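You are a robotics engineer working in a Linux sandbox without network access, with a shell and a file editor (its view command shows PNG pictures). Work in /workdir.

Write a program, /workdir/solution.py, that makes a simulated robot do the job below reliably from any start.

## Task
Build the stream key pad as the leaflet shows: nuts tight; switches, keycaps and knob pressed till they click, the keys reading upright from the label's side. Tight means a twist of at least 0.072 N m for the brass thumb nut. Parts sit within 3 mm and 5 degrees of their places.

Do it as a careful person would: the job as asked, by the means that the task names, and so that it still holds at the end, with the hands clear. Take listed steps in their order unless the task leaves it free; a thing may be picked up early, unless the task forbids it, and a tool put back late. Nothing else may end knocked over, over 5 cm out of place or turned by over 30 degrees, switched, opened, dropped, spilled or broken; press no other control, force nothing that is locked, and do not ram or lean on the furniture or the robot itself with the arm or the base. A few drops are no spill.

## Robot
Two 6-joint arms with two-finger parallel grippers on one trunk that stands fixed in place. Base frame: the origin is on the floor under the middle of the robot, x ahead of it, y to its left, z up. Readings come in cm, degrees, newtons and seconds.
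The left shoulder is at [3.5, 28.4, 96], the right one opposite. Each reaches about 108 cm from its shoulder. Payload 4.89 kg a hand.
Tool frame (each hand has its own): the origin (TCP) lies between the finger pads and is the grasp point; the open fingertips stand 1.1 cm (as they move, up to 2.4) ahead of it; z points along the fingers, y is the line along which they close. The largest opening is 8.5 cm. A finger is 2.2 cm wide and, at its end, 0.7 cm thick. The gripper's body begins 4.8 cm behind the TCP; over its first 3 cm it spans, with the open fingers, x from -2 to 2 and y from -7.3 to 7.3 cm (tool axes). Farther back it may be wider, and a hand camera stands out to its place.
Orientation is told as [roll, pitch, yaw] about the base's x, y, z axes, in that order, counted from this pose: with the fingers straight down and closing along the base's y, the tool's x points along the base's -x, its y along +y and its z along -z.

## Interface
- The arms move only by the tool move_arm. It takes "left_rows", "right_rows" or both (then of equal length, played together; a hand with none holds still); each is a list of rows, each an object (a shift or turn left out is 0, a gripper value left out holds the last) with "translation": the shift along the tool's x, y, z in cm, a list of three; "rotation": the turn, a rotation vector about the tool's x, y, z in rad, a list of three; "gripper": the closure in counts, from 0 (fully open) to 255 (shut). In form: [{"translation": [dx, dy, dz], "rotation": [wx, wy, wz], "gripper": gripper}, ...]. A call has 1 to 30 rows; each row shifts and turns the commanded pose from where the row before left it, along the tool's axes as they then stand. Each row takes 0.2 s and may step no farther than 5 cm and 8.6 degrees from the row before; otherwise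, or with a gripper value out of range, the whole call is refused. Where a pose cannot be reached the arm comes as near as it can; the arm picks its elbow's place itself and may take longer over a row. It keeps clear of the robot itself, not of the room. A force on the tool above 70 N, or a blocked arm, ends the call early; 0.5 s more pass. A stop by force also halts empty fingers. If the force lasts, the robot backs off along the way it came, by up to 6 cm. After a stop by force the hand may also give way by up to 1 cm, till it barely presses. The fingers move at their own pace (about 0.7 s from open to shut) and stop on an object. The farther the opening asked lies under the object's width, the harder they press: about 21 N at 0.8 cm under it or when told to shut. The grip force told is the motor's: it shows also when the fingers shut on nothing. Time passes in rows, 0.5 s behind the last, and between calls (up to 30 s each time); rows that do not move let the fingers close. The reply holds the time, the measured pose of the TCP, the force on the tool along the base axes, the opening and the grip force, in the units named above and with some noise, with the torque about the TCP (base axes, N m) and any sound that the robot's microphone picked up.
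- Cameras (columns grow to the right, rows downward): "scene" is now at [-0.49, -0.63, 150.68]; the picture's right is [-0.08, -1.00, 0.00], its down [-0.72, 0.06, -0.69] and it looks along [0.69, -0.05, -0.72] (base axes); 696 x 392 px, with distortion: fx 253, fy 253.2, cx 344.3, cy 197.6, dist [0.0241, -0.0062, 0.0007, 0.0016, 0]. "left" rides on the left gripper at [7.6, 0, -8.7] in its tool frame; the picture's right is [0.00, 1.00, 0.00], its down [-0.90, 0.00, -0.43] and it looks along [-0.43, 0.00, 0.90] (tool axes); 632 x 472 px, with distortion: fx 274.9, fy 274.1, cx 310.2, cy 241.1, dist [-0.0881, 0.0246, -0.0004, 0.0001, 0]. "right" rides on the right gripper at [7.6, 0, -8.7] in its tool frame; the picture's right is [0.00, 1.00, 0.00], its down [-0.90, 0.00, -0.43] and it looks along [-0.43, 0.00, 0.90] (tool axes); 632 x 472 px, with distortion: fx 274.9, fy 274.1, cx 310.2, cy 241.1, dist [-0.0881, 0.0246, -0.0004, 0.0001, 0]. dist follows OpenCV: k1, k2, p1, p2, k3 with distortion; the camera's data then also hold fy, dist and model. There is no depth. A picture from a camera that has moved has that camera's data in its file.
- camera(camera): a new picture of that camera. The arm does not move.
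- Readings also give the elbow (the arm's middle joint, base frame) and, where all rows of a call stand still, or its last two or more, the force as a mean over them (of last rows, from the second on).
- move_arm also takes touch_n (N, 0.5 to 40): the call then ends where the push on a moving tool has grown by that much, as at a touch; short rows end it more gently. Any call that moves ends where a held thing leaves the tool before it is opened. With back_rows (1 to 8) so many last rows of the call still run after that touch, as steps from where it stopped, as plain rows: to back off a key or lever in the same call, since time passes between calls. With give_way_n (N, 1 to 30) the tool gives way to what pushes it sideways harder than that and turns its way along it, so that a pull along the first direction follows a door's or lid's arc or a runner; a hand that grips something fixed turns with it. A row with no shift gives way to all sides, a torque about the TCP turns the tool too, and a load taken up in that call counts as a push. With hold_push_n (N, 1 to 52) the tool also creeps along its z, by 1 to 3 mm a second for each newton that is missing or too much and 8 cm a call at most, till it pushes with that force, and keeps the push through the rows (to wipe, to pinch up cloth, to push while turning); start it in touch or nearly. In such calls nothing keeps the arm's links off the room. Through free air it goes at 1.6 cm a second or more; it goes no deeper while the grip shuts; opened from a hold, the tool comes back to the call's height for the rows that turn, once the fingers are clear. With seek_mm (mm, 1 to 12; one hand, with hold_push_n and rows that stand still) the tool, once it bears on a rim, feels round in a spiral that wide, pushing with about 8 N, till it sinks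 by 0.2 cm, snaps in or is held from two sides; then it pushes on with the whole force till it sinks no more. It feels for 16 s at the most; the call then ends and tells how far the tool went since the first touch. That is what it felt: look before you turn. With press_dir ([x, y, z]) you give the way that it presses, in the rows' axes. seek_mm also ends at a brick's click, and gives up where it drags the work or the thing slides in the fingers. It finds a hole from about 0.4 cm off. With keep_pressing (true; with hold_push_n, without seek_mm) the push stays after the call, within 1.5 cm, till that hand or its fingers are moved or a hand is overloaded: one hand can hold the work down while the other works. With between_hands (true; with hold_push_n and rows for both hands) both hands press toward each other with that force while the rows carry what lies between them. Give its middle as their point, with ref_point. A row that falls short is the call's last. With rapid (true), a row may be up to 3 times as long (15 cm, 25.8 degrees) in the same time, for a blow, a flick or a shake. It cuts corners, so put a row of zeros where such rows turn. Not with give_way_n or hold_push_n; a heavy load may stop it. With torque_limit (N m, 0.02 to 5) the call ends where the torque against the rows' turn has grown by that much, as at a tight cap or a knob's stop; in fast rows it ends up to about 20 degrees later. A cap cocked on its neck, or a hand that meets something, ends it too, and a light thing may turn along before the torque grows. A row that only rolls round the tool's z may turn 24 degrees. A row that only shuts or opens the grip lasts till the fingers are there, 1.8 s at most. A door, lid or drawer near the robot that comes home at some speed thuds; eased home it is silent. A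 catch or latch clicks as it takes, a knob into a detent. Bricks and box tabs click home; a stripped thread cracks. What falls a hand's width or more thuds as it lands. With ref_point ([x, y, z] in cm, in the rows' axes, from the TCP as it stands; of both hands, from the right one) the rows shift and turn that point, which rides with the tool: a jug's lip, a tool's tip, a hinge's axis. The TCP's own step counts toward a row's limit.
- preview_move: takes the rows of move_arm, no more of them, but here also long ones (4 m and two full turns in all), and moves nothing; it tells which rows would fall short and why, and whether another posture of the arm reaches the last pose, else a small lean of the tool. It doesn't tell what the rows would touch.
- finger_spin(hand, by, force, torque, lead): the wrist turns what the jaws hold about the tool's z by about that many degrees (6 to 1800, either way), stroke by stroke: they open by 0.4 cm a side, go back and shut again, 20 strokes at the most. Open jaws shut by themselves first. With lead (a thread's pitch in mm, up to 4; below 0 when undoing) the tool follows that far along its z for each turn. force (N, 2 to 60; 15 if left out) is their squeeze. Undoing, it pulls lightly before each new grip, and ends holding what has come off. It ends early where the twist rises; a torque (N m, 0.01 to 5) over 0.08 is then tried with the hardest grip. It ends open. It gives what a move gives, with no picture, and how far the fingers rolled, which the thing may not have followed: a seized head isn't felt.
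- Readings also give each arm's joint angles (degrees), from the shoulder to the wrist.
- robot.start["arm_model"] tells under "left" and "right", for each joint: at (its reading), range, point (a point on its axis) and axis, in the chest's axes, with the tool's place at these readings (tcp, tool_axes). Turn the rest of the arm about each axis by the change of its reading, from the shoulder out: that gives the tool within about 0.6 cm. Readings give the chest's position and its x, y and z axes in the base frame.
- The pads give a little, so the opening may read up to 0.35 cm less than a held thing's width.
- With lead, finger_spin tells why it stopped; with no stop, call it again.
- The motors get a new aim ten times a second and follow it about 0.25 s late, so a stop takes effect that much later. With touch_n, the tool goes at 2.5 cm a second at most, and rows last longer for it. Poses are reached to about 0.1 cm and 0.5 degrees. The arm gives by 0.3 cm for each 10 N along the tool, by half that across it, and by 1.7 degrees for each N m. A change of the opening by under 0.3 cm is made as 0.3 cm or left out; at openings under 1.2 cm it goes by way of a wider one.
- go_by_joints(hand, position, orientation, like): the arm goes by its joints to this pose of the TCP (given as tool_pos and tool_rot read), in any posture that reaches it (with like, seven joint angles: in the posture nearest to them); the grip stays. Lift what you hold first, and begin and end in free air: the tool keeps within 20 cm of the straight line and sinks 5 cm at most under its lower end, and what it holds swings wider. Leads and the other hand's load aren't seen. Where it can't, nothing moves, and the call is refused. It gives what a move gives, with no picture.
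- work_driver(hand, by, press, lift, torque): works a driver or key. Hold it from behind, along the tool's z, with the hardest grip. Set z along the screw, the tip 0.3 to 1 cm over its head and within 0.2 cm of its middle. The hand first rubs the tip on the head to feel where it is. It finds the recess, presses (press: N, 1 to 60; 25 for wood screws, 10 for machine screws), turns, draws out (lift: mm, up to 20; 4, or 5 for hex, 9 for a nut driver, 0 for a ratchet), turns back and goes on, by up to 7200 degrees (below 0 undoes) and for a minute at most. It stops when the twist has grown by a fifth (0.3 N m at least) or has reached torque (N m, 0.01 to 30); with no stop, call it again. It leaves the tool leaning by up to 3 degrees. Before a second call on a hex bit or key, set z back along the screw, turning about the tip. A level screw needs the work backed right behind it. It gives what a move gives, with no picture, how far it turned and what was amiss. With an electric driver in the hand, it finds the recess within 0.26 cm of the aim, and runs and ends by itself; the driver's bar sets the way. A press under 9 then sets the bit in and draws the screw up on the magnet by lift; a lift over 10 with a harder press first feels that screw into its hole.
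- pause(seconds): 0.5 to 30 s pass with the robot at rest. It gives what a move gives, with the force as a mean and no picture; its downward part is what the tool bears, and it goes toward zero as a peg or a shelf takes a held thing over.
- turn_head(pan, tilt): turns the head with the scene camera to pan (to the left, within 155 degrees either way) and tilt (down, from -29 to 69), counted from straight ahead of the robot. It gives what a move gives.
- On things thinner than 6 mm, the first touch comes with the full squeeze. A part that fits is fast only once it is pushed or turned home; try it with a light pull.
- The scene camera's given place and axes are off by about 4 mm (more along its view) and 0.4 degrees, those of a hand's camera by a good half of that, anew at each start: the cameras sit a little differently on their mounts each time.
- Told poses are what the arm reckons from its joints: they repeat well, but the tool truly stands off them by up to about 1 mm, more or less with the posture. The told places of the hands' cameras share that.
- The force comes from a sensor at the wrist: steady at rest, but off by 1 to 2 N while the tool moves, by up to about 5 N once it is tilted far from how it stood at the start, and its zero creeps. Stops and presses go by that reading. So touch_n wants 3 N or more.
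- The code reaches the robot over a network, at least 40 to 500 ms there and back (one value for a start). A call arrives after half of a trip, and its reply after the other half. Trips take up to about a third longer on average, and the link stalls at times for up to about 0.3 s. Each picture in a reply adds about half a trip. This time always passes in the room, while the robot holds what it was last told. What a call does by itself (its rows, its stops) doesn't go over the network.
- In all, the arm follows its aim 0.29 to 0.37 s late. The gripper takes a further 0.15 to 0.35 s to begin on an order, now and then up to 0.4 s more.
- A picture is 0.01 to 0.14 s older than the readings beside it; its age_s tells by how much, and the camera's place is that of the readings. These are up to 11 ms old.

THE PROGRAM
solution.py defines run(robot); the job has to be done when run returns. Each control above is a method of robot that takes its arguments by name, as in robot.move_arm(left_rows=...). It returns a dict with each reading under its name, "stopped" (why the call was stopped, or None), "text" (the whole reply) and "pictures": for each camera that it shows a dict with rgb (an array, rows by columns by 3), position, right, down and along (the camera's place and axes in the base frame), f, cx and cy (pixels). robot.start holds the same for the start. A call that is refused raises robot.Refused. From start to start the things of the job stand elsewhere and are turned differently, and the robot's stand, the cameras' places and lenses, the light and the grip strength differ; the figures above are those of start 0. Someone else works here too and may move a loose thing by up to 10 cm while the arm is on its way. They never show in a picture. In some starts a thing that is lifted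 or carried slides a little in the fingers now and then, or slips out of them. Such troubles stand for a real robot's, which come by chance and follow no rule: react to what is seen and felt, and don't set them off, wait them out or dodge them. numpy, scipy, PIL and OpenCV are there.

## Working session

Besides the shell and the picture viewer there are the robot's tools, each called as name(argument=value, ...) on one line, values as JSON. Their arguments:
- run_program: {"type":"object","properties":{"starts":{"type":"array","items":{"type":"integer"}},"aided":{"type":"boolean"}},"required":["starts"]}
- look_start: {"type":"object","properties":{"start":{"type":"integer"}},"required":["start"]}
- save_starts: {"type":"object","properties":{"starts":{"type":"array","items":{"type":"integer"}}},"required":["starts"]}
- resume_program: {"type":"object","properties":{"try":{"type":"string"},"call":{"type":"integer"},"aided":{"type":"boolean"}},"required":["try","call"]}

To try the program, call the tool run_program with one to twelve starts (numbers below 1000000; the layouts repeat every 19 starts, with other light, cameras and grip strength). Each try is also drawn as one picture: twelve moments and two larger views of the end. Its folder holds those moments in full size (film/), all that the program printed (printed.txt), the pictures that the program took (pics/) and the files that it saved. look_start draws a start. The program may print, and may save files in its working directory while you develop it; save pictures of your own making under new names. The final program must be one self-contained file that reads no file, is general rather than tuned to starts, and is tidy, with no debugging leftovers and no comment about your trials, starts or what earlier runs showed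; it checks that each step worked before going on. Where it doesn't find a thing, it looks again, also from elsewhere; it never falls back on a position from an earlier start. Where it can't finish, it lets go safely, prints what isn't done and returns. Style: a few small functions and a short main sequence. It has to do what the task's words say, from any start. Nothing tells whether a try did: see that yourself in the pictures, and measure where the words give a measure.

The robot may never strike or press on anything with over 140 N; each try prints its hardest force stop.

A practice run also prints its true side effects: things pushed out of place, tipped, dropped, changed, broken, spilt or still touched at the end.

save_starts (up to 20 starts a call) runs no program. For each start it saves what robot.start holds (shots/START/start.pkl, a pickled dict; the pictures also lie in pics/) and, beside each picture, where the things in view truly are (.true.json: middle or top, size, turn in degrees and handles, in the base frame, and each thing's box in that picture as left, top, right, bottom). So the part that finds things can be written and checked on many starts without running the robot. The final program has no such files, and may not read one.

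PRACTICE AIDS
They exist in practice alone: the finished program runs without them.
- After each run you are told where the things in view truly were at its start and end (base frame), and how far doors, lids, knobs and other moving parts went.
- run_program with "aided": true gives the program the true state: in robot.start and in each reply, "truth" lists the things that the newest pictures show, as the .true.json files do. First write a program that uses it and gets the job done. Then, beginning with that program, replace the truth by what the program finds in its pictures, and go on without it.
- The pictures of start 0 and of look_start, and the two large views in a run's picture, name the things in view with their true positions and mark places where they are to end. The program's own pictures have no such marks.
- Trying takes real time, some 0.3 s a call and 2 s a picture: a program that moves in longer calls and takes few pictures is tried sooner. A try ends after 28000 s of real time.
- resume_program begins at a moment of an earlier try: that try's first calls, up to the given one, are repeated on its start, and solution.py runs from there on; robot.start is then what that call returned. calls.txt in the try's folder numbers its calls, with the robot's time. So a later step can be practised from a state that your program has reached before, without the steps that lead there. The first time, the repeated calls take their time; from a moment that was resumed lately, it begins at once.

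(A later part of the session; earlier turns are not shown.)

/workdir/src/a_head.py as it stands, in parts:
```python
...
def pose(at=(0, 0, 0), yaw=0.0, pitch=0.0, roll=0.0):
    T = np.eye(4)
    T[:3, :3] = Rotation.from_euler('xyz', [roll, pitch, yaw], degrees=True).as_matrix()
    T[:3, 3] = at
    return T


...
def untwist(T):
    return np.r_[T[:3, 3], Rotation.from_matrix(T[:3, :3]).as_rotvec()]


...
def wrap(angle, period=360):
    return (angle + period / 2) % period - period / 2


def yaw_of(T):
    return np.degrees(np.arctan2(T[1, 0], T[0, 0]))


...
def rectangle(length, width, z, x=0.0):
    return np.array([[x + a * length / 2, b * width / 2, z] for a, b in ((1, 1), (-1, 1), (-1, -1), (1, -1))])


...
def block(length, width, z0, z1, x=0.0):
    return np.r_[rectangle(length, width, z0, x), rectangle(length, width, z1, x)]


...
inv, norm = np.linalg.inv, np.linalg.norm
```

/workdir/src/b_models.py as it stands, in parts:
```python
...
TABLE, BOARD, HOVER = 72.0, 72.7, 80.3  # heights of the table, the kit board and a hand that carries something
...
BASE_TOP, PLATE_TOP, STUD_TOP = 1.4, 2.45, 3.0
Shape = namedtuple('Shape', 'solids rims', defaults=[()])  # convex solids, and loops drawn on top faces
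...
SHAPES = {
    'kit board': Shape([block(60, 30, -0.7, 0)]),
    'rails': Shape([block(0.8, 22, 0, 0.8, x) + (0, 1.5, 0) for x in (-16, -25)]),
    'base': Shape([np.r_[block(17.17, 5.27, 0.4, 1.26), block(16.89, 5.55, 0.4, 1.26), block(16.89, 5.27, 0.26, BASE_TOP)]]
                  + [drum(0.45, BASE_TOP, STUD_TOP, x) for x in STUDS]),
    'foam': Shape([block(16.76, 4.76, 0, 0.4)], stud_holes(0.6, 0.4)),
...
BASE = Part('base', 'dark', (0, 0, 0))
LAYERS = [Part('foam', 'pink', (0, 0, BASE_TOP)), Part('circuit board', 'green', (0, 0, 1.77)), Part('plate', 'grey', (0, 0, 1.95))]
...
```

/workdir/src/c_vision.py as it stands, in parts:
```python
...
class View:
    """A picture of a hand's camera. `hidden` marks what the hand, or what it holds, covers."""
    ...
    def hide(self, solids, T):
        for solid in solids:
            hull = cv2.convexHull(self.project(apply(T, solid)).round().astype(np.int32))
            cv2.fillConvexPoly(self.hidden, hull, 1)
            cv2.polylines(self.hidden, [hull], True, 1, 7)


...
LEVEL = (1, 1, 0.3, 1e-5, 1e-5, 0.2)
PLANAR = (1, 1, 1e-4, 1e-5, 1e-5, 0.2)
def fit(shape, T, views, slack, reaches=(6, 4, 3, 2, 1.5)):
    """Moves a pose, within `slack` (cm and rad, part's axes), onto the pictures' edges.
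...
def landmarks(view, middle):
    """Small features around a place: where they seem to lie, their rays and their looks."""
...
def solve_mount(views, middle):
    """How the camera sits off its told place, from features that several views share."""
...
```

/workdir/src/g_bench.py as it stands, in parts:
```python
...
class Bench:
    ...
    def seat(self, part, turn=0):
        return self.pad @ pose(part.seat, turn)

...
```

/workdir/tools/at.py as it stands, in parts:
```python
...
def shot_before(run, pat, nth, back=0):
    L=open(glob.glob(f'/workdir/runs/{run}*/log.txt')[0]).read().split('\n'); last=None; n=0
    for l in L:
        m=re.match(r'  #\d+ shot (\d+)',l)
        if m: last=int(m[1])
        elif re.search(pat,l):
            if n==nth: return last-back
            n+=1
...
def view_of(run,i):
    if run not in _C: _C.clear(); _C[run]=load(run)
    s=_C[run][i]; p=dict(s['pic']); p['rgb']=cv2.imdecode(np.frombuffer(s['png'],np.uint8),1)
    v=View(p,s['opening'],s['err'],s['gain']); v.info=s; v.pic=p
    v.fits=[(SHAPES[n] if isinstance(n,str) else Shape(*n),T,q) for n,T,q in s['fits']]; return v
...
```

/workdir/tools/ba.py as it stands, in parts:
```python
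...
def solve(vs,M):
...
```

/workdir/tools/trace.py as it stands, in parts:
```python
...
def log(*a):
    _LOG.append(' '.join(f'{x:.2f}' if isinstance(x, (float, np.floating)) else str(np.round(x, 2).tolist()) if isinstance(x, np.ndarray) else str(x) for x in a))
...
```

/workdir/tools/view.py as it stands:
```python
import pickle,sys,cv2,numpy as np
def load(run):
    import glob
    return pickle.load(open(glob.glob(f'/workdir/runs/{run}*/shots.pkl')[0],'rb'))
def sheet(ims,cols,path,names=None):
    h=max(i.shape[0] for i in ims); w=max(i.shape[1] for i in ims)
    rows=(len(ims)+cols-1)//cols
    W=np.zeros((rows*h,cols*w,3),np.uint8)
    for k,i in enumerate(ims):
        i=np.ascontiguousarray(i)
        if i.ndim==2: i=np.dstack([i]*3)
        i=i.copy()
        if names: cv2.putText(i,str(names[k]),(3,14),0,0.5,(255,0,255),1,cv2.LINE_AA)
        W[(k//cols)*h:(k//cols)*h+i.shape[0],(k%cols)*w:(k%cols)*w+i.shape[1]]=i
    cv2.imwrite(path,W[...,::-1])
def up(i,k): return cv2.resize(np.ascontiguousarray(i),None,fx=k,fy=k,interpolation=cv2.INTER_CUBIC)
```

```bash
cd /workdir; cat tools/dev.py tools/at.py tools/lg.sh tools/seg.sh; ls runs; ls runs/011_start38; cat scratch/t24.py | head -50
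```

```text
import sys,glob,json,time; sys.path.insert(0,'/workdir/tools')
from view import *
for _f in sorted(glob.glob('/workdir/src/*.py')): exec(compile(open(_f).read(),_f,'exec'))
np.set_printoptions(precision=3,suppress=True,linewidth=170)
def draw(view, items, k=5, h=None, mask=False):
    uv=np.concatenate([view.project(apply(T,outline(s,T,view)[0])) for s,T in items])
    ok=view.shows(uv); H,W=view.rgb.shape[:2]
    if h=='all': lo=np.array([0,0]); hi=np.array([W,H])
    elif h: c=uv.mean(0).astype(int); lo=np.clip(c-h,0,[W-10,H-10]); hi=np.maximum(c+h,lo+10)
    else: lo=np.clip(uv.min(0).astype(int)-10,0,[W-10,H-10]); hi=np.maximum(uv.max(0).astype(int)+10,lo+10)
    rgb=view.rgb.clip(0,255).astype(np.uint8).copy()
    if mask: rgb[(view.hidden-cv2.erode(view.hidden,np.ones((3,3))))>0]=(255,0,255)
    im=up(rgb[lo[1]:hi[1],lo[0]:hi[0]],k)
    for u in (uv[ok]-lo+0.5)*k-0.5: cv2.circle(im,tuple(np.round(u).astype(int)),1 if k>2 else 0,(0,255,255),-1)
    return im[::-1,::-1]
def show(T): return f'{T[:3,3]} yaw {yaw_of(T):.2f} tilt {tilt_of(T):.2f}'
def views(run):
    out=[]
    for s in load(run):
        p=dict(s['pic']); p['rgb']=cv2.imdecode(np.frombuffer(s['png'],np.uint8),1)
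        v=View(p,s['opening'],s['err'],s.get('gain',1)); v.info=s; v.pic=p
        v.fits=[(SHAPES[n] if isinstance(n,str) else Shape(*n),T,q) for n,T,q in s['fits']]; out.append(v)
    return out
def shot(v,k=1,box=None,fits=True,last=None):
    rgb=v.rgb.clip(0,255).astype(np.uint8); x0,y0,x1,y1=box or (0,0,632,472); im=up(rgb[y0:y1,x0:x1],k) if k!=1 else rgb[y0:y1,x0:x1].copy()
    for s,T,q in (v.fits[-last:] if last else v.fits) if fits else []:
        uv=v.project(apply(T,outline(s,T,v)[0])); uv=uv[v.shows(uv)]
        for u in (uv-[x0,y0]+0.5)*k-0.5: cv2.circle(im,tuple(np.round(u).astype(int)),1 if k>2 else 0,(0,255,255),-1)
    return im[::-1,::-1]
import pickle,os
GAIN=pickle.load(open('/workdir/scratch/gain.pkl','rb')) if os.path.exists('/workdir/scratch/gain.pkl') else {}
def tagged(run, want=None):
    out={}
    for s in load(run):
        if 'tag' not in s or (want and not want(s['tag'])): continue
        p=dict(s['pic']); p['rgb']=cv2.imdecode(np.frombuffer(s['png'],np.uint8),1)
        v=View(p,s['opening'],s['err'],GAIN.get((run,s['side']),1)); v.info=s; v.pic=p; v.fits=[]; out.setdefault(s['tag'],[]).append(v)
    return {k:(v if k in('cal','over') else v[-3:]) for k,v in out.items()}
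RUNS=[d.split('/')[-1] for d in sorted(glob.glob('/workdir/runs/010_*'))]
def things(vs):
    out={}
    for v in vs:
        for t in v.pic['truth'] or []:
            if 'size' in t: out[(t['name'],tuple(t['centre']))]=t
    return list(out.values())

KIND={'nut':'nut','knob':'knob','keycap':'keycap','pad switch':'switch','foam':'foam','circuit':'circuit board','switch plate':'plate','base':'base'}
def kind(n): return [v for k,v in KIND.items() if k in n][0] if any(k in n for k in KIND) else None
def truth_for(tag,vs):
    name=tag if 'nut' not in tag else 'brass thumb nut'
    aim=np.mean([v.tool[:3,3]+v.tool[:3,2]*(73.3-v.tool[2,3])/v.tool[2,2] for v in vs],0)
    return min([t for t in things(vs) if t['name']==name],key=lambda t:norm(np.array(t['centre'])-aim)),aim
def tpose(t): return pose((*t['centre'][:2],t['foot_top_z'][0]),t['yaw'])
# at.py zoom box cols run:pattern:nth:back ...   shows the shot(s) taken before the nth log line that matches
exec(open('/workdir/tools/dev.py').read())
import re
def shot_before(run, pat, nth, back=0):
    L=open(glob.glob(f'/workdir/runs/{run}*/log.txt')[0]).read().split('\n'); last=None; n=0
    for l in L:
        m=re.match(r'  #\d+ shot (\d+)',l)
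        if m: last=int(m[1])
        elif re.search(pat,l):
            if n==nth: return last-back
            n+=1
_C={}
def view_of(run,i):
    if run not in _C: _C.clear(); _C[run]=load(run)
    s=_C[run][i]; p=dict(s['pic']); p['rgb']=cv2.imdecode(np.frombuffer(s['png'],np.uint8),1)
    v=View(p,s['opening'],s['err'],s['gain']); v.info=s; v.pic=p
    v.fits=[(SHAPES[n] if isinstance(n,str) else Shape(*n),T,q) for n,T,q in s['fits']]; return v
if sys.argv[0].endswith('at.py'):
    k=float(sys.argv[1]); box=tuple(int(a) for a in sys.argv[2].split(',')); ims=[]; names=[]
    for a in sys.argv[4:]:
        run,pat,nth,back=a.split(':'); i=shot_before(run,pat,int(nth),int(back)); v=view_of(run,i)
        ims.append(shot(v,k,box,last=1,fits=not os.environ.get('NOFIT'))); names.append(f'{run[-2:]} #{i}')
    sheet(ims,int(sys.argv[3]),'/workdir/scratch/a.png',names)
#!/bin/bash
# lg.sh run [from] [count]: the log without the per-call lines
grep -n -v '^  #' /workdir/runs/$1*/log.txt | sed 's/, /,/g; s/-0\.0\([],]\)/0\1/g; s/0\.0\([],]\)/0\1/g' | tail -n +${2:-1} | head -${3:-60} | cut -c1-170
#!/bin/bash
# seg.sh run pattern nth count
f=$(ls -d /workdir/runs/$1*)/log.txt
n=$(grep -n -E "$2" $f | sed -n "$(($3+1))p" | cut -d: -f1)
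tail -n +$n $f | grep -v ' shot ' | head -$4 | sed "s/the commanded pose is now the measured one//; s/stopped in row/row/; s/'//g; s/, /,/g" | cut -c1-${5:-175}
002_start0
003_start0
004_start0
004_start15
004_start2
005_start0
006_start0
007_start0
008_start0
009_start0
010_start21
010_start23
010_start27
010_start29
010_start30
010_start31
010_start32
010_start34
010_start35
010_start36
011_start38
011_start39
011_start40
011_start42
011_start49
011_start53
calls.txt
film
film.png
log.txt
pics
printed.txt
shots.pkl
solution.py
exec(open('/workdir/tools/dev.py').read())
class FR: start={}
def fake_bench(r):
    d=tagged(r,lambda t:t!='cal'); vs=d['over']; b=Bench(FR)
    g=globals(); g['overviews']=lambda h:[v for v in vs if v.info['side']==h.side]; g['park']=lambda h:None
    b.survey(); return b,d
if __name__=='__main__' and len(sys.argv)==1:
  ims=[]
  for r in RUNS:
    t0=time.time(); b,d=fake_bench(r); th=things(d['over']); out=[]
    for p in NUTS[:1]+SWITCHES+KEYCAPS+[KNOB]:
        pl=b.places(p); s=''
        for at in pl:
            t=min(th,key=lambda t:norm(t['centre'][:2]-at[:2])); e=norm(t['centre'][:2]-at[:2])
            ok=kind(t['name'])==p.kind and (p.kind in('nut','knob') or p.colour in t['name'])
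            s+=('X' if e<0.8 else 'x') if ok and e<2 else 'o' if e<2 else '?'
        out.append(f'{p.colour[0]}{p.kind[:2]}:{s}')
    print(r[-2:],*out,f'{time.time()-t0:.1f}')
    im=b.picture.clip(0,255).astype(np.uint8)
    f=b.clutter(); f=f&~(cv2.erode(f.astype(np.uint8),np.ones((3,3)))>0); im[f]=(0,255,255)
    f=b.bystanders; im[f]=im[f]//2+np.array([127,0,0],np.uint8)
    ims.append(im)
  sheet(ims,5,'scratch/a.png',[r[-2:] for r in RUNS])
```

```bash
cd /workdir; for s in 38 39 40; do echo == $s; tools/lg.sh 011_start$s 1 45 | cut -c1-190; done
```

```text
== 38
66:pad [79.73,-3.38,72.67] y-16.7 t0.0 0.69
67:move pad to [71.95,-1.96,72.7] y0.0 t0.0
68:grasp base right [79.73,-3.38,72.67] y-16.7 t0.0 cost 0.12 open 6.95 turn 0 [0,0,2.46,0,0,0]
89:pad [71.94,-1.95,72.66] y0.1 t0.0 0.86
98:grasp foam left [84.07,20.13,73.32] y89.9 t0.0 cost 0.53 open 6.16 turn 180 [0,0,2.01,0,0,180.01]
109:track [-0.26,-0.04,-0.28,0,0,-0.29] 0.83
112:held [-0.06,-0.12,-0.15,-0.35,0.78,0.92] 0.43 4.28
115:down [0.01,0.03,-1.67,-0.1,0,0.06]
116:TROUBLE the foam does not go over the studs
152:grasp foam left [84.03,20.08,73.33] y89.9 t0.0 cost 0.53 open 6.16 turn 180 [0,0,2.01,0,0,180.01]
163:track [-0.03,0,-0.02,0,0,0] 0.77
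166:held [-0.01,-0.07,-0.53,0.28,3.75,0.2] 0.62 4.44
169:down [0.04,-0.01,-1.15,0.16,0.05,0.25]
170:TROUBLE the foam does not go over the studs
206:grasp foam left [83.88,20.09,73.32] y-90.7 t0.0 cost 0.54 open 6.16 turn 0 [0,0,2.01,0,0,0]
217:track [0.02,0.01,0.01,0,0,0] 0.79
220:held [0.01,0.06,-0.46,-0.41,-3.32,0.34] 0.60 4.48
223:down [0.09,-0.02,-1.18,-0.08,-0.32,-0.13]
224:TROUBLE the foam does not go over the studs
260:grasp foam left [83.83,19.96,73.31] y88.6 t0.0 cost 0.54 open 6.16 turn 180 [0,0,2.01,0,0,180.01]
271:track [0,-0.02,0,0,0,-0.06] 0.89
274:held [-0.03,-0.12,-0.13,-0.48,0.49,0.55] 0.41 4.28
277:down [0.04,0.01,-0.4,0.1,0,0.02]
285:sits foam [0,-0.05,0.05,0.93,0.17,-0.08] 0.86
292:grasp circuit board left [76.09,20.11,73.27] y-90.1 t0.0 cost 0.52 open 6.16 turn 0 [0,0,1.86,0,0,0]
303:track [-0.01,0.02,0.04,0,0,-0.14] 0.86
306:held [0.06,-0.01,-0.08,-0.04,-0.1,0.06] 0.85 4.80
309:down [-0.02,0,-0.33,-0.06,0.1,0.05]
317:sits circuit board [-0.13,-0.04,0.16,0.87,-0.42,0.01] 0.82
324:grasp plate left [68.08,20.03,73.33] y-90.0 t0.0 cost 0.51 open 6.20 turn 0 [0,0,2.1,0,0,0]
335:track [-0.05,0,0.15,0,0,0.11] 0.83
338:held [0.04,0,-0.05,0.3,-0.01,-0.1] 0.90 4.80
341:down [-0.01,-0.01,0.07,-0.2,0.09,-0.15]
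349:sits plate [-0.04,0.02,-0.12,-0.06,0.07,0.32] 0.61
358:  small nut [83.63,-11.75,72.68] y-34.4 t0.0 0.96
359:grasp nut right [83.63,-11.75,72.68] y-34.4 t0.0 cost 0.00 open 3.25 turn 340 [0,0,2.65,0,0,40]
370:track [0.04,0.1,0.35,0,0,0.37] 0.81
373:held [-0.01,0,0,0.63,-0.92,0] 1.00 1.88
376:down [-0.03,0.03,-0.39,-0.1,0.1,-0.31]
386:sits nut [0.15,0.13,-0.35,-0.43,-0.94,0.01] 0.80
387:TROUBLE the nut does not sit right
416:  small nut [99.52,-25.78,72.01] y157.0 t0.0 0.88
417:grasp nut right [99.52,-25.78,72.01] y157.0 t0.0 cost 11.40 open 3.25 turn None [0.44,0.16,2.59,-20.9,-3.69,-158.77]
438:  small nut [71.65,7.01,72.45] y143.5 t0.0 0.85
439:grasp nut left [71.65,7.01,72.45] y143.5 t0.0 cost 0.00 open 3.25 turn 140 [0,0,2.65,0,0,-160.01]
== 39
67:pad [75.47,6.82,72.68] y-2.9 t0.0 0.92
68:move pad to [75.56,5.42,72.7] y135.0 t0.0
69:grasp base left [75.47,6.82,72.68] y-2.9 t0.0 cost 0.06 open 6.95 turn 180 [0,0,2.46,0,0,0]
90:pad [75.59,5.47,72.66] y-45.0 t0.0 0.85
97:grasp foam left [89.55,24.44,73.54] y-89.8 t0.0 cost 0.58 open 6.16 turn 0 [0,0,2.01,0,0,0]
108:track [0.01,-0.02,0.01,0,0,-0.06] 0.88
111:held [-0.09,0,-0.89,-1.63,-0.53,0.06] 0.78 4.40
114:down [0,0.07,0.34,0.13,0.07,-0.24]
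122:sits foam [0.02,0.06,0.06,-0.09,-0.18,0.31] 0.92
129:grasp circuit board left [81.59,24.44,73.54] y-89.8 t0.0 cost 0.57 open 6.16 turn 0 [0,0,1.86,0,0,0]
140:track [0.05,0.03,0.06,0,0,0.26] 0.82
143:held [0.03,-0.01,0.01,0.13,0.14,0.03] 0.94 4.79
146:down [0,-0.01,-0.16,-0.13,0.34,-0.22]
154:sits circuit board [-0.01,-0.04,0.08,0.28,0.21,-0.17] 0.84
161:grasp plate left [73.59,24.44,73.55] y-89.8 t0.0 cost 0.57 open 6.20 turn 0 [0,0,2.1,0,0,0]
172:track [-0.02,-0.04,0.06,0,0,-0.26] 0.89
175:held [-0.05,-0.01,0.02,0.59,0.07,0.47] 0.99 4.79
178:down [0,0,0.07,-0.19,-0.03,-0.14]
186:sits plate [-0.02,0.01,-0.06,1.75,-0.05,-0.11] 0.69
195:  small nut [90.65,-24.2,72.71] y-86.4 t0.0 0.96
196:grasp nut right [90.65,-24.2,72.71] y-86.4 t0.0 cost 0.01 open 3.25 turn 0 [0,0,2.65,0,0,80.01]
202:TROUBLE the fingers missed the nut
234:  small nut [88.27,-18.41,72.71] y-123.0 t0.0 0.96
235:grasp nut right [88.27,-18.41,72.71] y-123.0 t0.0 cost 0.01 open 3.25 turn 320 [0,0,2.65,0,0,120.01]
246:track [-0.07,-0.02,0,0,0,0.19] 0.90
249:held [-0.02,0.01,0,1.37,1.25,0] 0.98 1.89
252:down [-0.01,-0.01,-0.38,-0.3,0.3,-0.25]
262:sits nut [-0.06,-0.16,0.02,2.14,4.75,0.02] 0.75
269:  small nut [103.83,-24.07,71.96] y160.1 t0.0 0.92
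270:grasp nut right [103.83,-24.07,71.96] y160.1 t0.0 cost 14.40 open 3.25 turn None [1.08,0.39,2.84,-41.55,-7.33,-155.06]
289:  small nut [86.04,-5.1,72.72] y-174.6 t0.0 0.96
290:grasp nut right [86.04,-5.1,72.72] y-174.6 t0.0 cost 0.01 open 3.25 turn 220 [0,0,2.65,0,0,-160.01]
301:track [-0.05,-0.13,0.03,0,0,0.48] 0.92
304:held [-0.04,-0.03,0,-0.94,1.6,0] 0.97 1.89
307:down [0.01,0.05,-0.33,0,-0.1,0.16]
317:sits nut [0.1,0.02,-0.14,0.89,0.39,0] 0.94
324:track [0.02,0.13,-0.09,0,0,-0.25] 0.91
338:  small red switch [79.04,-25.8,72.7] y-169.2 t0.0 0.83
339:grasp red switch right [79.04,-25.8,72.7] y-169.2 t0.0 cost 0.37 open 2.90 turn 180 [0,0,3.01,0,0,180.01]
350:track [0.05,-0.13,0.02,0,0,-0.16] 0.71
353:held [-0.08,-0.06,0,-0.03,0.15,-0.23] 0.46 1.45
356:down [0,0,-0.08,0.2,0,0.13]
358:pushed 0.06
360:clicked True -0.02
369:sits red switch [0.05,-0.02,0,-0.61,5.47,-0.61] 0.68
== 40
67:pad [78.14,4.59,72.67] y-101.4 t0.0 0.79
68:move pad to [70.49,3.09,72.7] y60.0 t0.0
69:grasp base left [78.14,4.59,72.67] y-101.4 t0.0 cost 0.94 open 6.95 turn 0 [0,0,2.46,0,0,0]
90:pad [70.61,3.14,72.65] y60.3 t0.0 0.88
97:grasp foam left [84.52,29.6,73.55] y-90.5 t0.0 cost 1.00 open 6.16 turn 180 [0,0,2.01,0,0,180.01]
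108:track [0.01,0.03,0.06,0,0,-0.04] 0.76
111:held [0.07,-0.05,-0.65,5.66,0.68,-0.66] 0.80 4.49
114:down [0.05,0.06,-0.93,0.06,0.02,0.17]
115:TROUBLE the foam does not go over the studs
151:grasp foam left [84.58,29.68,73.57] y89.6 t0.0 cost 1.00 open 6.16 turn 0 [0,0,2.01,0,0,0]
162:track [-0.01,0,-0.08,0,0,0] 0.81
165:held [-0.04,0.04,-0.71,1.49,-0.69,-0.24] 0.79 4.49
168:down [0.01,0.03,0.15,-0.19,0.11,0.2]
176:sits foam [0.02,0.01,0.13,-0.72,-0.09,0.34] 0.82
183:grasp circuit board left [76.55,29.62,73.54] y-90.5 t0.0 cost 1.04 open 6.16 turn 0 [0,0,1.86,0,0,0]
194:track [0.01,-0.03,0.14,0,0,0.17] 0.81
197:held [0.05,0.02,0.03,-0.08,0.09,-0.1] 0.89 4.79
200:down [0.01,-0.07,-0.33,0.08,0.09,-0.09]
208:sits circuit board [-0.07,-0.01,0.07,0.85,-0.54,-0.13] 0.79
215:grasp plate left [68.56,29.6,73.54] y-90.5 t0.0 cost 1.04 open 6.20 turn 0 [0,0,2.1,0,0,0]
226:track [-0.02,0.02,0.05,0,0,-0.15] 0.76
229:held [0.06,0.02,0,-0.35,0.21,-0.02] 0.98 4.79
232:down [-0.03,-0.03,-0.99,0.15,0.31,-0.09]
233:TROUBLE the plate does not go over the studs
269:grasp plate left [68.55,29.66,73.54] y-90.8 t0.0 cost 1.04 open 6.20 turn 0 [0,0,2.1,0,0,0]
280:track [-0.03,0.01,0.04,0,0,0] 0.77
283:held [0.07,0.02,-0.04,-0.36,0.14,0.01] 0.98 4.79
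286:down [-0.07,-0.01,0.1,0.16,-0.16,0.08]
294:sits plate [0.06,-0.01,-0.1,-1.24,-0.26,-0.31] 0.62
303:  small nut [85.38,-6.9,72.65] y-165.3 t0.0 0.93
304:grasp nut right [85.38,-6.9,72.65] y-165.3 t0.0 cost 0.00 open 3.25 turn 140 [0,0,2.65,0,0,180.01]
315:track [-0.15,-0.12,-0.2,0,0,0.41] 0.77
318:held [0.01,-0.02,0,0.31,1.02,0] 0.99 1.87
321:down [0.03,0.06,-0.52,0,-0.1,-0.16]
331:sits nut [0.16,-0.21,-0.03,0.03,0.37,0] 0.95
340:  small nut [90.23,8.33,72.5] y25.5 t44.7 0.84
341:grasp nut left [90.23,8.33,72.5] y25.5 t44.7 cost 17.61 open 3.25 turn None [-1.35,0.49,2.3,-7.84,-44.26,-18.99]
360:  small nut [78.04,15.14,72.71] y76.5 t0.0 0.81
361:  small knob [78.18,15.03,73.34] y0.0 t0.0 0.00
362:  small red switch [78.18,15.03,73.34] y0.0 t0.0 0.00
363:  small blue switch [78.18,15.03,73.34] y0.0 t0.0 0.00
364:  small yellow switch [78.32,15.14,73.23] y-146.9 t21.6 0.43
365:  small red keycap [78.18,15.03,73.34] y0.0 t0.0 0.00
366:  small blue keycap [78.18,15.03,73.34] y0.0 t0.0 0.00
367:  small yellow keycap [78.36,15.08,74.22] y-63.8 t135.9 0.49
```

```bash
cd /workdir; cat > scratch/t30.py <<'EOF'
exec(open('/workdir/tools/dev.py').read())
def cal_views(run):
    out={}
    for s in load(run)[:16]:
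        p=dict(s['pic']); p['rgb']=cv2.imdecode(np.frombuffer(s['png'],np.uint8),1)
        v=View(p,s['opening'],np.eye(4),1); v.pic=p; out.setdefault(s['side'],[]).append(v)
    return out
def pairs_of(views, middle):
    marks, pairs = [landmarks(view, middle) for view in views], []
    for i, (places, rays, looks) in enumerate(marks):
        for j, (other_places, other_rays, other_looks) in enumerate(marks[:i]):
            unlike = cdist(looks, other_looks) + 1e3 * (cdist(places, other_places) > 1.5)
            pairs += [(i, j, rays[a], other_rays[b]) for a, b in enumerate(unlike.argmin(1))
                      if unlike[a, b] < 200 and unlike[:, b].argmin() == a]
    return marks,pairs
if __name__=='__main__':
  for run in sorted(glob.glob('runs/011_*'))+sorted(glob.glob('runs/010_*')):
    run=run.split('/')[-1]
    for side,vs in cal_views(run).items():
        if len(vs)!=8: continue
        middle=np.array([73.0,-5.0*(1 if side=='right' else -1),BOARD])
        E=solve_mount(vs,middle); marks,pairs=pairs_of(vs,middle)
        i,j,a,b=map(np.array,zip(*pairs))
        cams=np.array([v.told@E for v in vs])
        one,two=(np.einsum('nij,nj->ni',cams[k,:3,:3],d) for k,d in((i,a),(j,b)))
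        across=np.cross(cams[i,:3,3]-cams[j,:3,3],two); m=(one*across).sum(1)/norm(across,axis=1)/0.0015
        P=[]
        for n in range(len(i)):
            A=[np.eye(3)-np.outer(d,d) for d in (one[n],two[n])]
            P.append(np.linalg.solve(A[0]+A[1],A[0]@cams[i[n],:3,3]+A[1]@cams[j[n],:3,3]))
        P=np.array(P); ok=abs(m)<1.5; z=P[ok,2]; w=abs(z-72.7)<0.35
        print(run[-2:],side[0],untwist(E)*[1,1,1,57.3,57.3,57.3],[len(mk[0]) for mk in marks],len(pairs),ok.sum(),'board',w.sum(),np.round(np.median(z[w]),2) if w.any() else None)
EOF
python3 scratch/t30.py
```

```text
38 r [ 0.136 -0.129 -0.254  0.218  0.254  0.231] [309, 360, 340, 368, 375, 176, 434, 372] 1633 1107 board 952 72.78
38 l [-0.18   0.025  0.31  -0.102  0.007  0.265] [308, 195, 333, 221, 333, 106, 335, 239] 1097 802 board 695 72.63
39 r [ 0.235  0.097  0.099 -0.234  0.05  -0.175] [377, 431, 234, 456, 342, 175, 353, 273] 926 627 board 485 72.79
39 l [-0.111  0.105 -0.024 -0.078  0.513 -0.229] [371, 474, 332, 468, 412, 316, 413, 398] 1229 726 board 598 72.76
40 r [ 0.214 -0.17   0.204  0.033  0.205  0.114] [238, 244, 291, 290, 366, 275, 355, 235] 780 431 board 284 72.83
40 l [-0.15  -0.076 -0.226 -0.056 -0.226  0.435] [269, 379, 339, 367, 404, 327, 441, 206] 1609 1148 board 957 72.79
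42 r [-0.004 -0.111 -0.26   0.052  0.217  0.039] [231, 245, 274, 221, 263, 276, 231, 221] 1601 1360 board 1271 72.85
42 l [-0.085  0.149 -0.174 -0.039 -0.149  0.01 ] [292, 353, 319, 425, 403, 294, 408, 275] 928 633 board 275 72.79
49 r [-0.12  -0.06   0.033 -0.089  0.116 -0.351] [377, 438, 275, 477, 347, 377, 426, 319] 2606 1883 board 1790 72.73
49 l [ 0.02   0.009 -0.041  0.048 -0.087  0.241] [378, 385, 302, 385, 352, 301, 288, 314] 784 529 board 321 72.71
53 r [ 0.096 -0.022  0.363  0.015 -0.115 -0.369] [301, 409, 263, 322, 322, 76, 329, 177] 1257 832 board 740 72.87
53 l [-0.112  0.113 -0.351 -0.212  0.343  0.091] [261, 462, 245, 349, 325, 348, 346, 310] 1424 922 board 793 72.74
```

```bash
cd /workdir; python3 tools/at.py 2 130,60,520,440 2 011_start38:^track:6:1 011_start38:^track:6:0; python3 - <<'EOF'
exec(open('/workdir/tools/at.py').read())
v=view_of('011_start38',shot_before('011_start38','^track',6))
for t in v.pic['truth']: print(t)
EOF
```

```text
{'name': 'stream pad base', 'centre': [71.7, -2.0, 74.2], 'size': [17.2, 5.6, 3.0], 'yaw': 0.0, 'tilt': 0, 'foot_top_z': [72.7, 75.7]}
{'name': 'pink foam sheet', 'centre': [71.8, -2.0, 74.3], 'size': [16.8, 4.8, 0.4], 'yaw': 0.0, 'tilt': 0, 'foot_top_z': [74.1, 74.5]}
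{'name': 'green circuit board', 'centre': [71.8, -2.0, 75.4], 'size': [16.8, 4.8, 1.9], 'yaw': 0.0, 'tilt': 0, 'foot_top_z': [74.5, 76.3]}
{'name': 'silver switch plate', 'centre': [71.7, -2.0, 74.9], 'size': [16.8, 4.8, 0.5], 'yaw': 0.0, 'tilt': 0, 'foot_top_z': [74.6, 75.1]}
{'name': 'brass thumb nut', 'centre': [64.0, -7.0, 78.3], 'size': [1.9, 1.8, 1.2], 'yaw': -63.0, 'tilt': 0, 'foot_top_z': [77.7, 78.9]}
{'name': 'brass thumb nut', 'centre': [99.4, -25.8, 72.6], 'size': [1.9, 1.8, 1.2], 'yaw': -15.0, 'tilt': 0, 'foot_top_z': [72.0, 73.2]}
{'name': 'red pad switch', 'centre': [73.2, -16.2, 73.5], 'size': [1.6, 1.6, 1.5], 'yaw': 133.0, 'tilt': 0, 'foot_top_z': [72.7, 74.2]}
{'name': 'red pad keycap', 'centre': [64.9, 4.1, 73.2], 'size': [1.8, 1.8, 1.0], 'yaw': 56.0, 'tilt': 0, 'foot_top_z': [72.7, 73.6]}
{'name': 'blue pad switch', 'centre': [68.1, -35.2, 72.8], 'size': [1.6, 1.6, 1.5], 'yaw': 147.0, 'tilt': 0, 'foot_top_z': [72.0, 73.5]}
{'name': 'blue pad keycap', 'centre': [67.5, -25.0, 73.2], 'size': [1.8, 1.8, 1.0], 'yaw': 54.0, 'tilt': 0, 'foot_top_z': [72.7, 73.6]}
{'name': 'yellow pad switch', 'centre': [62.6, -9.5, 73.5], 'size': [1.6, 1.6, 1.5], 'yaw': 128.0, 'tilt': 0, 'foot_top_z': [72.7, 74.2]}
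{'name': 'yellow pad keycap', 'centre': [69.1, -11.5, 73.2], 'size': [1.8, 1.8, 1.0], 'yaw': 38.0, 'tilt': 0, 'foot_top_z': [72.7, 73.6]}
{'name': 'black volume knob', 'centre': [81.2, -23.7, 73.5], 'size': [2.2, 2.2, 1.6], 'yaw': -9.0, 'tilt': 0, 'foot_top_z': [72.7, 74.3]}
{'name': 'key pad kit board', 'centre': [74.8, -0.5, 72.7], 'size': [60.0, 30.0, 1.5], 'yaw': -90.0, 'tilt': 0, 'foot_top_z': [72.0, 73.5]}
```

View /workdir/scratch/a.png

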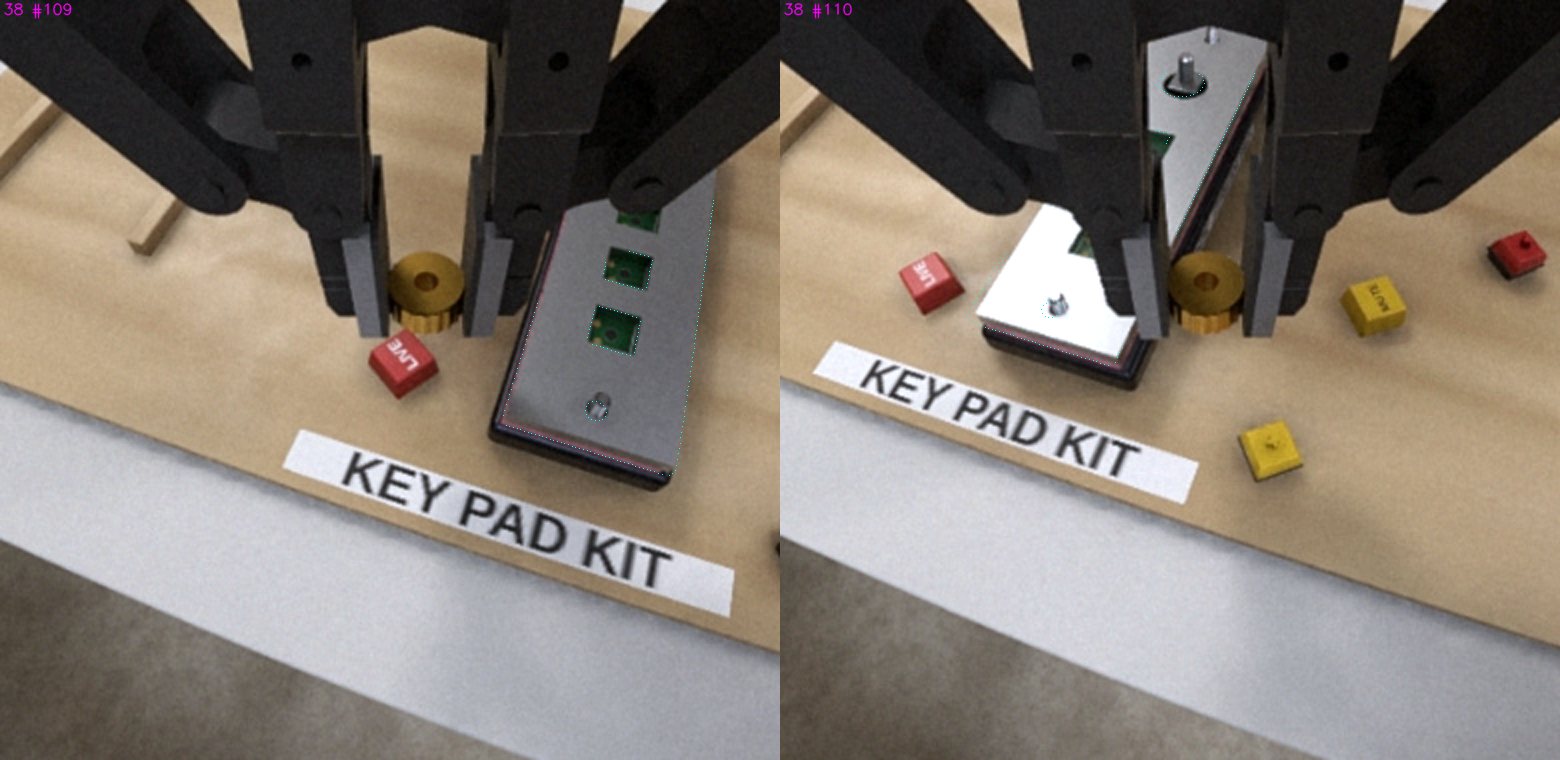

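```bash
cd /workdir; cat > scratch/t31.py <<'EOF'
exec(open('/workdir/tools/at.py').read())
def events(run,pat):
    L=open(f'/workdir/runs/{run}/log.txt').read().split('\n'); last=None; out=[]; cur=None; mounted=[]
    for l in L:
        m=re.match(r'  #\d+ shot (\d+)',l)
        if m: last=int(m[1])
        elif l.startswith('grasp'): cur=l
        elif re.search(pat,l): out.append((last,l,cur))
    return out
def pad_shape(top,mode):
    base=SHAPES['base']
    if top==BASE: return base
    s=SHAPES[top.kind]; z=top.seat[2]+s.solids[0][:,2].max(); up=(0,0,top.seat[2])
    rims=[rectangle(16.78,4.78,z)]+[r+up for r in s.rims]
    if mode=='B': return Shape([base.solids[0],block(16.78,4.78,BASE_TOP,z)]+[q+up for q in s.solids[1:]],rims)
    if mode=='T': return Shape([rectangle(16.78,4.78,z)]+[q+up for q in s.solids[1:]],rims[1:])
TOP={p.kind:p for p in [BASE]+LAYERS}
if __name__=='__main__':
  R={}
  for run in sorted(os.listdir('runs')):
    if not run.startswith('011'): continue
    for i,l,cur in events(run,'^track'):
        vs=[view_of(run,j) for j in (i-1,i)]; name,T,q=vs[1].info['fits'][-1]
        top=TOP[name]; pad=T@inv(pose(top.seat))
        tr=[t for v in vs for t in v.pic['truth'] if t['name']=='stream pad base']
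        if not tr or q<0.5: continue
        tr=tr[0]
        if vs[0].opening<3:
            for v in vs: v.hide([block(1.9,1.9,0.5,2.6)],v.tool)
        elif vs[0].opening<5:
            for v in vs: v.hide([block(16.8,4.8,1.5,2.3)],v.tool)
        row=[]
        P0=pad.copy(); P0[2,3]=BOARD
        for mode in ('A','B','T','Bp','Tp'):
            if mode=='A': P,s=pad,q
            else: P,s=fit(pad_shape(top,mode[0]),P0,vs,PLANAR if 'p' in mode else LEVEL)
            e=np.r_[P[:2,3]-tr['centre'][:2],P[2,3]-BOARD,wrap(yaw_of(P)-tr['yaw'],180),s]
            R.setdefault((mode,name),[]).append(e); R.setdefault((mode,run[-2:]+vs[0].info['side'][0]),[]).append(e)
  for k in sorted(R,key=lambda k:k[::-1]):
      a=np.array(R[k]); print(k,len(a),'mean',a.mean(0).round(2),'sd',a.std(0).round(2),'min share',a[:,4].min().round(2))
EOF
python3 scratch/t31.py
```

```text
Traceback (most recent call last):
  File "/workdir/scratch/t31.py", line 28, in <module>
    if vs[0].opening<3:
       ^^^^^^^^^^^^^
AttributeError: 'View' object has no attribute 'opening'
```

```bash
cd /workdir; sed -i "s/vs\[0\].opening/vs[0].info['opening']/g" scratch/t31.py; python3 scratch/t31.py | grep -v "^('B', '[0-9]" | grep -v "^('T', '[0-9]"
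```

```text
('A', '38l') 7 mean [-0.04  0.02 -0.28 -0.2   0.8 ] sd [0.02 0.01 0.07 0.15 0.07] min share 0.66
('Bp', '38l') 7 mean [-0.04  0.03 -0.   -0.63  0.47] sd [0.07 0.1  0.   0.82 0.09] min share 0.31
('Tp', '38l') 7 mean [-0.06  0.03 -0.   -0.62  0.51] sd [0.1  0.1  0.   0.84 0.13] min share 0.31
('A', '38r') 1 mean [-0.05  0.12  0.22  0.09  0.81] sd [0. 0. 0. 0. 0.] min share 0.81
('Bp', '38r') 1 mean [ 0.23  0.05 -0.   -0.04  0.64] sd [0. 0. 0. 0. 0.] min share 0.64
('Tp', '38r') 1 mean [ 0.15  0.04 -0.   -0.11  0.88] sd [0. 0. 0. 0. 0.] min share 0.88
('A', '39l') 4 mean [ 0.1  -0.05  0.03  0.07  0.88] sd [0.02 0.02 0.04 0.18 0.03] min share 0.82
('Bp', '39l') 4 mean [ 0.1  -0.04  0.    0.1   0.8 ] sd [0.01 0.02 0.   0.16 0.04] min share 0.74
('Tp', '39l') 4 mean [ 0.11 -0.05  0.    0.11  0.82] sd [0.02 0.02 0.   0.18 0.04] min share 0.76
('A', '39r') 5 mean [ 0.02 -0.09  0.1   0.27  0.85] sd [0.02 0.04 0.03 0.17 0.07] min share 0.71
('Bp', '39r') 5 mean [-0.   -0.07  0.    0.21  0.56] sd [0.03 0.02 0.   0.17 0.09] min share 0.45
('Tp', '39r') 5 mean [ 0.   -0.08  0.    0.14  0.56] sd [0.04 0.02 0.   0.26 0.12] min share 0.44
('A', '40l') 6 mean [ 0.09  0.15  0.04 -0.65  0.79] sd [0.01 0.03 0.07 0.16 0.02] min share 0.76
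('Bp', '40l') 6 mean [ 0.1   0.16  0.   -0.77  0.67] sd [0.02 0.02 0.   0.28 0.12] min share 0.49
('Tp', '40l') 6 mean [ 0.08  0.15  0.   -0.52  0.68] sd [0.03 0.03 0.   0.3  0.15] min share 0.49
('A', '40r') 3 mean [ 0.07 -0.14 -0.03  0.21  0.85] sd [0.03 0.06 0.02 0.38 0.08] min share 0.77
('Bp', '40r') 3 mean [ 0.05 -0.16  0.    0.24  0.85] sd [0.01 0.05 0.   0.36 0.05] min share 0.79
('Tp', '40r') 3 mean [ 0.04 -0.17 -0.    0.25  0.87] sd [0.01 0.05 0.   0.41 0.04] min share 0.82
('A', '42l') 4 mean [ 0.01  0.03 -0.01  0.13  0.92] sd [0.   0.01 0.07 0.05 0.03] min share 0.87
('Bp', '42l') 4 mean [-0.01  0.01 -0.    0.14  0.83] sd [0.04 0.05 0.   0.05 0.12] min share 0.69
('Tp', '42l') 4 mean [-0.01  0.01 -0.    0.15  0.8 ] sd [0.04 0.05 0.   0.05 0.13] min share 0.65
('A', '42r') 10 mean [-0.08 -0.19  0.18 -0.25  0.79] sd [0.07 0.05 0.03 0.14 0.1 ] min share 0.61
('Bp', '42r') 10 mean [-0.01 -0.14  0.   -0.17  0.44] sd [0.07 0.05 0.   0.35 0.05] min share 0.36
('Tp', '42r') 10 mean [-0.01 -0.14  0.   -0.1   0.45] sd [0.06 0.05 0.   0.35 0.03] min share 0.39
('A', '53l') 5 mean [ 0.03  0.02 -0.02 -0.01  0.89] sd [0.03 0.03 0.05 0.09 0.06] min share 0.78
('Bp', '53l') 5 mean [ 0.03  0.02 -0.   -0.04  0.82] sd [0.03 0.03 0.   0.13 0.05] min share 0.74
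('Tp', '53l') 5 mean [ 0.04  0.03 -0.   -0.04  0.84] sd [0.03 0.03 0.   0.14 0.09] min share 0.67
('A', '53r') 2 mean [ 0.19 -0.04  0.11  0.25  0.86] sd [0.06 0.   0.04 0.13 0.04] min share 0.82
('Bp', '53r') 2 mean [0.22 0.02 0.   0.27 0.65] sd [0.04 0.08 0.   0.2  0.02] min share 0.62
('Tp', '53r') 2 mean [0.22 0.01 0.   0.31 0.74] sd [0.04 0.07 0.   0.09 0.03] min share 0.72
('A', 'base') 10 mean [ 0.02  0.04 -0.16 -0.23  0.85] sd [0.05 0.07 0.14 0.29 0.07] min share 0.76
('B', 'base') 10 mean [ 0.02  0.04 -0.16 -0.23  0.85] sd [0.05 0.07 0.14 0.29 0.06] min share 0.76
('Bp', 'base') 10 mean [ 0.03  0.05 -0.   -0.53  0.66] sd [0.04 0.1  0.   0.69 0.18] min share 0.31
('T', 'base') 10 mean [ 0.02  0.04 -0.16 -0.23  0.85] sd [0.05 0.07 0.14 0.29 0.06] min share 0.76
('Tp', 'base') 10 mean [ 0.03  0.05 -0.   -0.53  0.66] sd [0.04 0.1  0.   0.69 0.18] min share 0.31
('A', 'circuit board') 6 mean [ 0.04  0.04  0.06 -0.31  0.82] sd [0.06 0.07 0.09 0.31 0.05] min share 0.76
('B', 'circuit board') 6 mean [ 0.03  0.03  0.03 -0.31  0.77] sd [0.07 0.08 0.09 0.32 0.03] min share 0.73
('Bp', 'circuit board') 6 mean [ 0.03  0.04  0.   -0.49  0.6 ] sd [0.08 0.09 0.   0.5  0.14] min share 0.37
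('T', 'circuit board') 6 mean [ 0.01  0.02  0.04 -0.31  0.81] sd [0.09 0.07 0.09 0.29 0.06] min share 0.74
('Tp', 'circuit board') 6 mean [ 0.01  0.02  0.   -0.25  0.58] sd [0.08 0.08 0.   0.37 0.12] min share 0.42
('A', 'foam') 5 mean [ 0.06  0.03 -0.05 -0.11  0.87] sd [0.07 0.07 0.12 0.32 0.05] min share 0.81
('B', 'foam') 5 mean [ 0.06  0.04 -0.06 -0.12  0.89] sd [0.06 0.06 0.12 0.33 0.05] min share 0.83
('Bp', 'foam') 5 mean [ 0.07  0.04 -0.   -0.16  0.82] sd [0.05 0.06 0.   0.38 0.12] min share 0.59
('T', 'foam') 5 mean [ 0.07  0.04 -0.07 -0.1   0.87] sd [0.06 0.07 0.12 0.32 0.05] min share 0.82
('Tp', 'foam') 5 mean [ 0.07  0.04 -0.   -0.12  0.85] sd [0.06 0.07 0.   0.34 0.07] min share 0.75
('A', 'plate') 26 mean [-0.   -0.09  0.09  0.01  0.83] sd [0.09 0.11 0.11 0.3  0.09] min share 0.61
('B', 'plate') 26 mean [ 0.   -0.08  0.1   0.02  0.77] sd [0.1  0.11 0.11 0.3  0.09] min share 0.63
('Bp', 'plate') 26 mean [ 0.03 -0.07  0.    0.05  0.59] sd [0.1  0.1  0.   0.35 0.17] min share 0.36
('T', 'plate') 26 mean [-0.01 -0.09  0.09  0.04  0.86] sd [0.1  0.11 0.11 0.29 0.07] min share 0.67
('Tp', 'plate') 26 mean [ 0.02 -0.08  0.    0.07  0.62] sd [0.1  0.1  0.   0.36 0.19] min share 0.39
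```

```bash
cd /workdir; cat > scratch/t32.py <<'EOF'
exec(open('/workdir/scratch/t30.py').read().split("if __name__")[0])
ims=[]
for run,side in (('011_start38','left'),('011_start42','right'),('011_start49','right')):
    vs=cal_views(run)[side]; m=np.median([v.rgb for v in vs],0); print([round(s['opening'],2) for s in load(run)[:16]])
    ims.append(up((255*(m[150:330,130:500]/255)**0.6).astype(np.uint8),4)[::-1,::-1])
sheet(ims[:2],1,'scratch/a.png',['38l','42r'])
EOF
python3 scratch/t32.py
```

```text
[8.53, 8.53, 8.53, 8.53, 8.53, 8.53, 8.53, 8.53, 8.53, 8.53, 8.53, 8.53, 8.53, 8.53, 8.53, 8.53]
[8.53, 8.53, 8.53, 8.53, 8.53, 8.53, 8.53, 8.53, 8.53, 8.53, 8.53, 8.53, 8.53, 8.53, 8.53, 8.53]
[8.52, 8.52, 8.52, 8.52, 8.52, 8.52, 8.52, 8.52, 8.52, 8.52, 8.52, 8.52, 8.52, 8.52, 8.52, 8.52]
```

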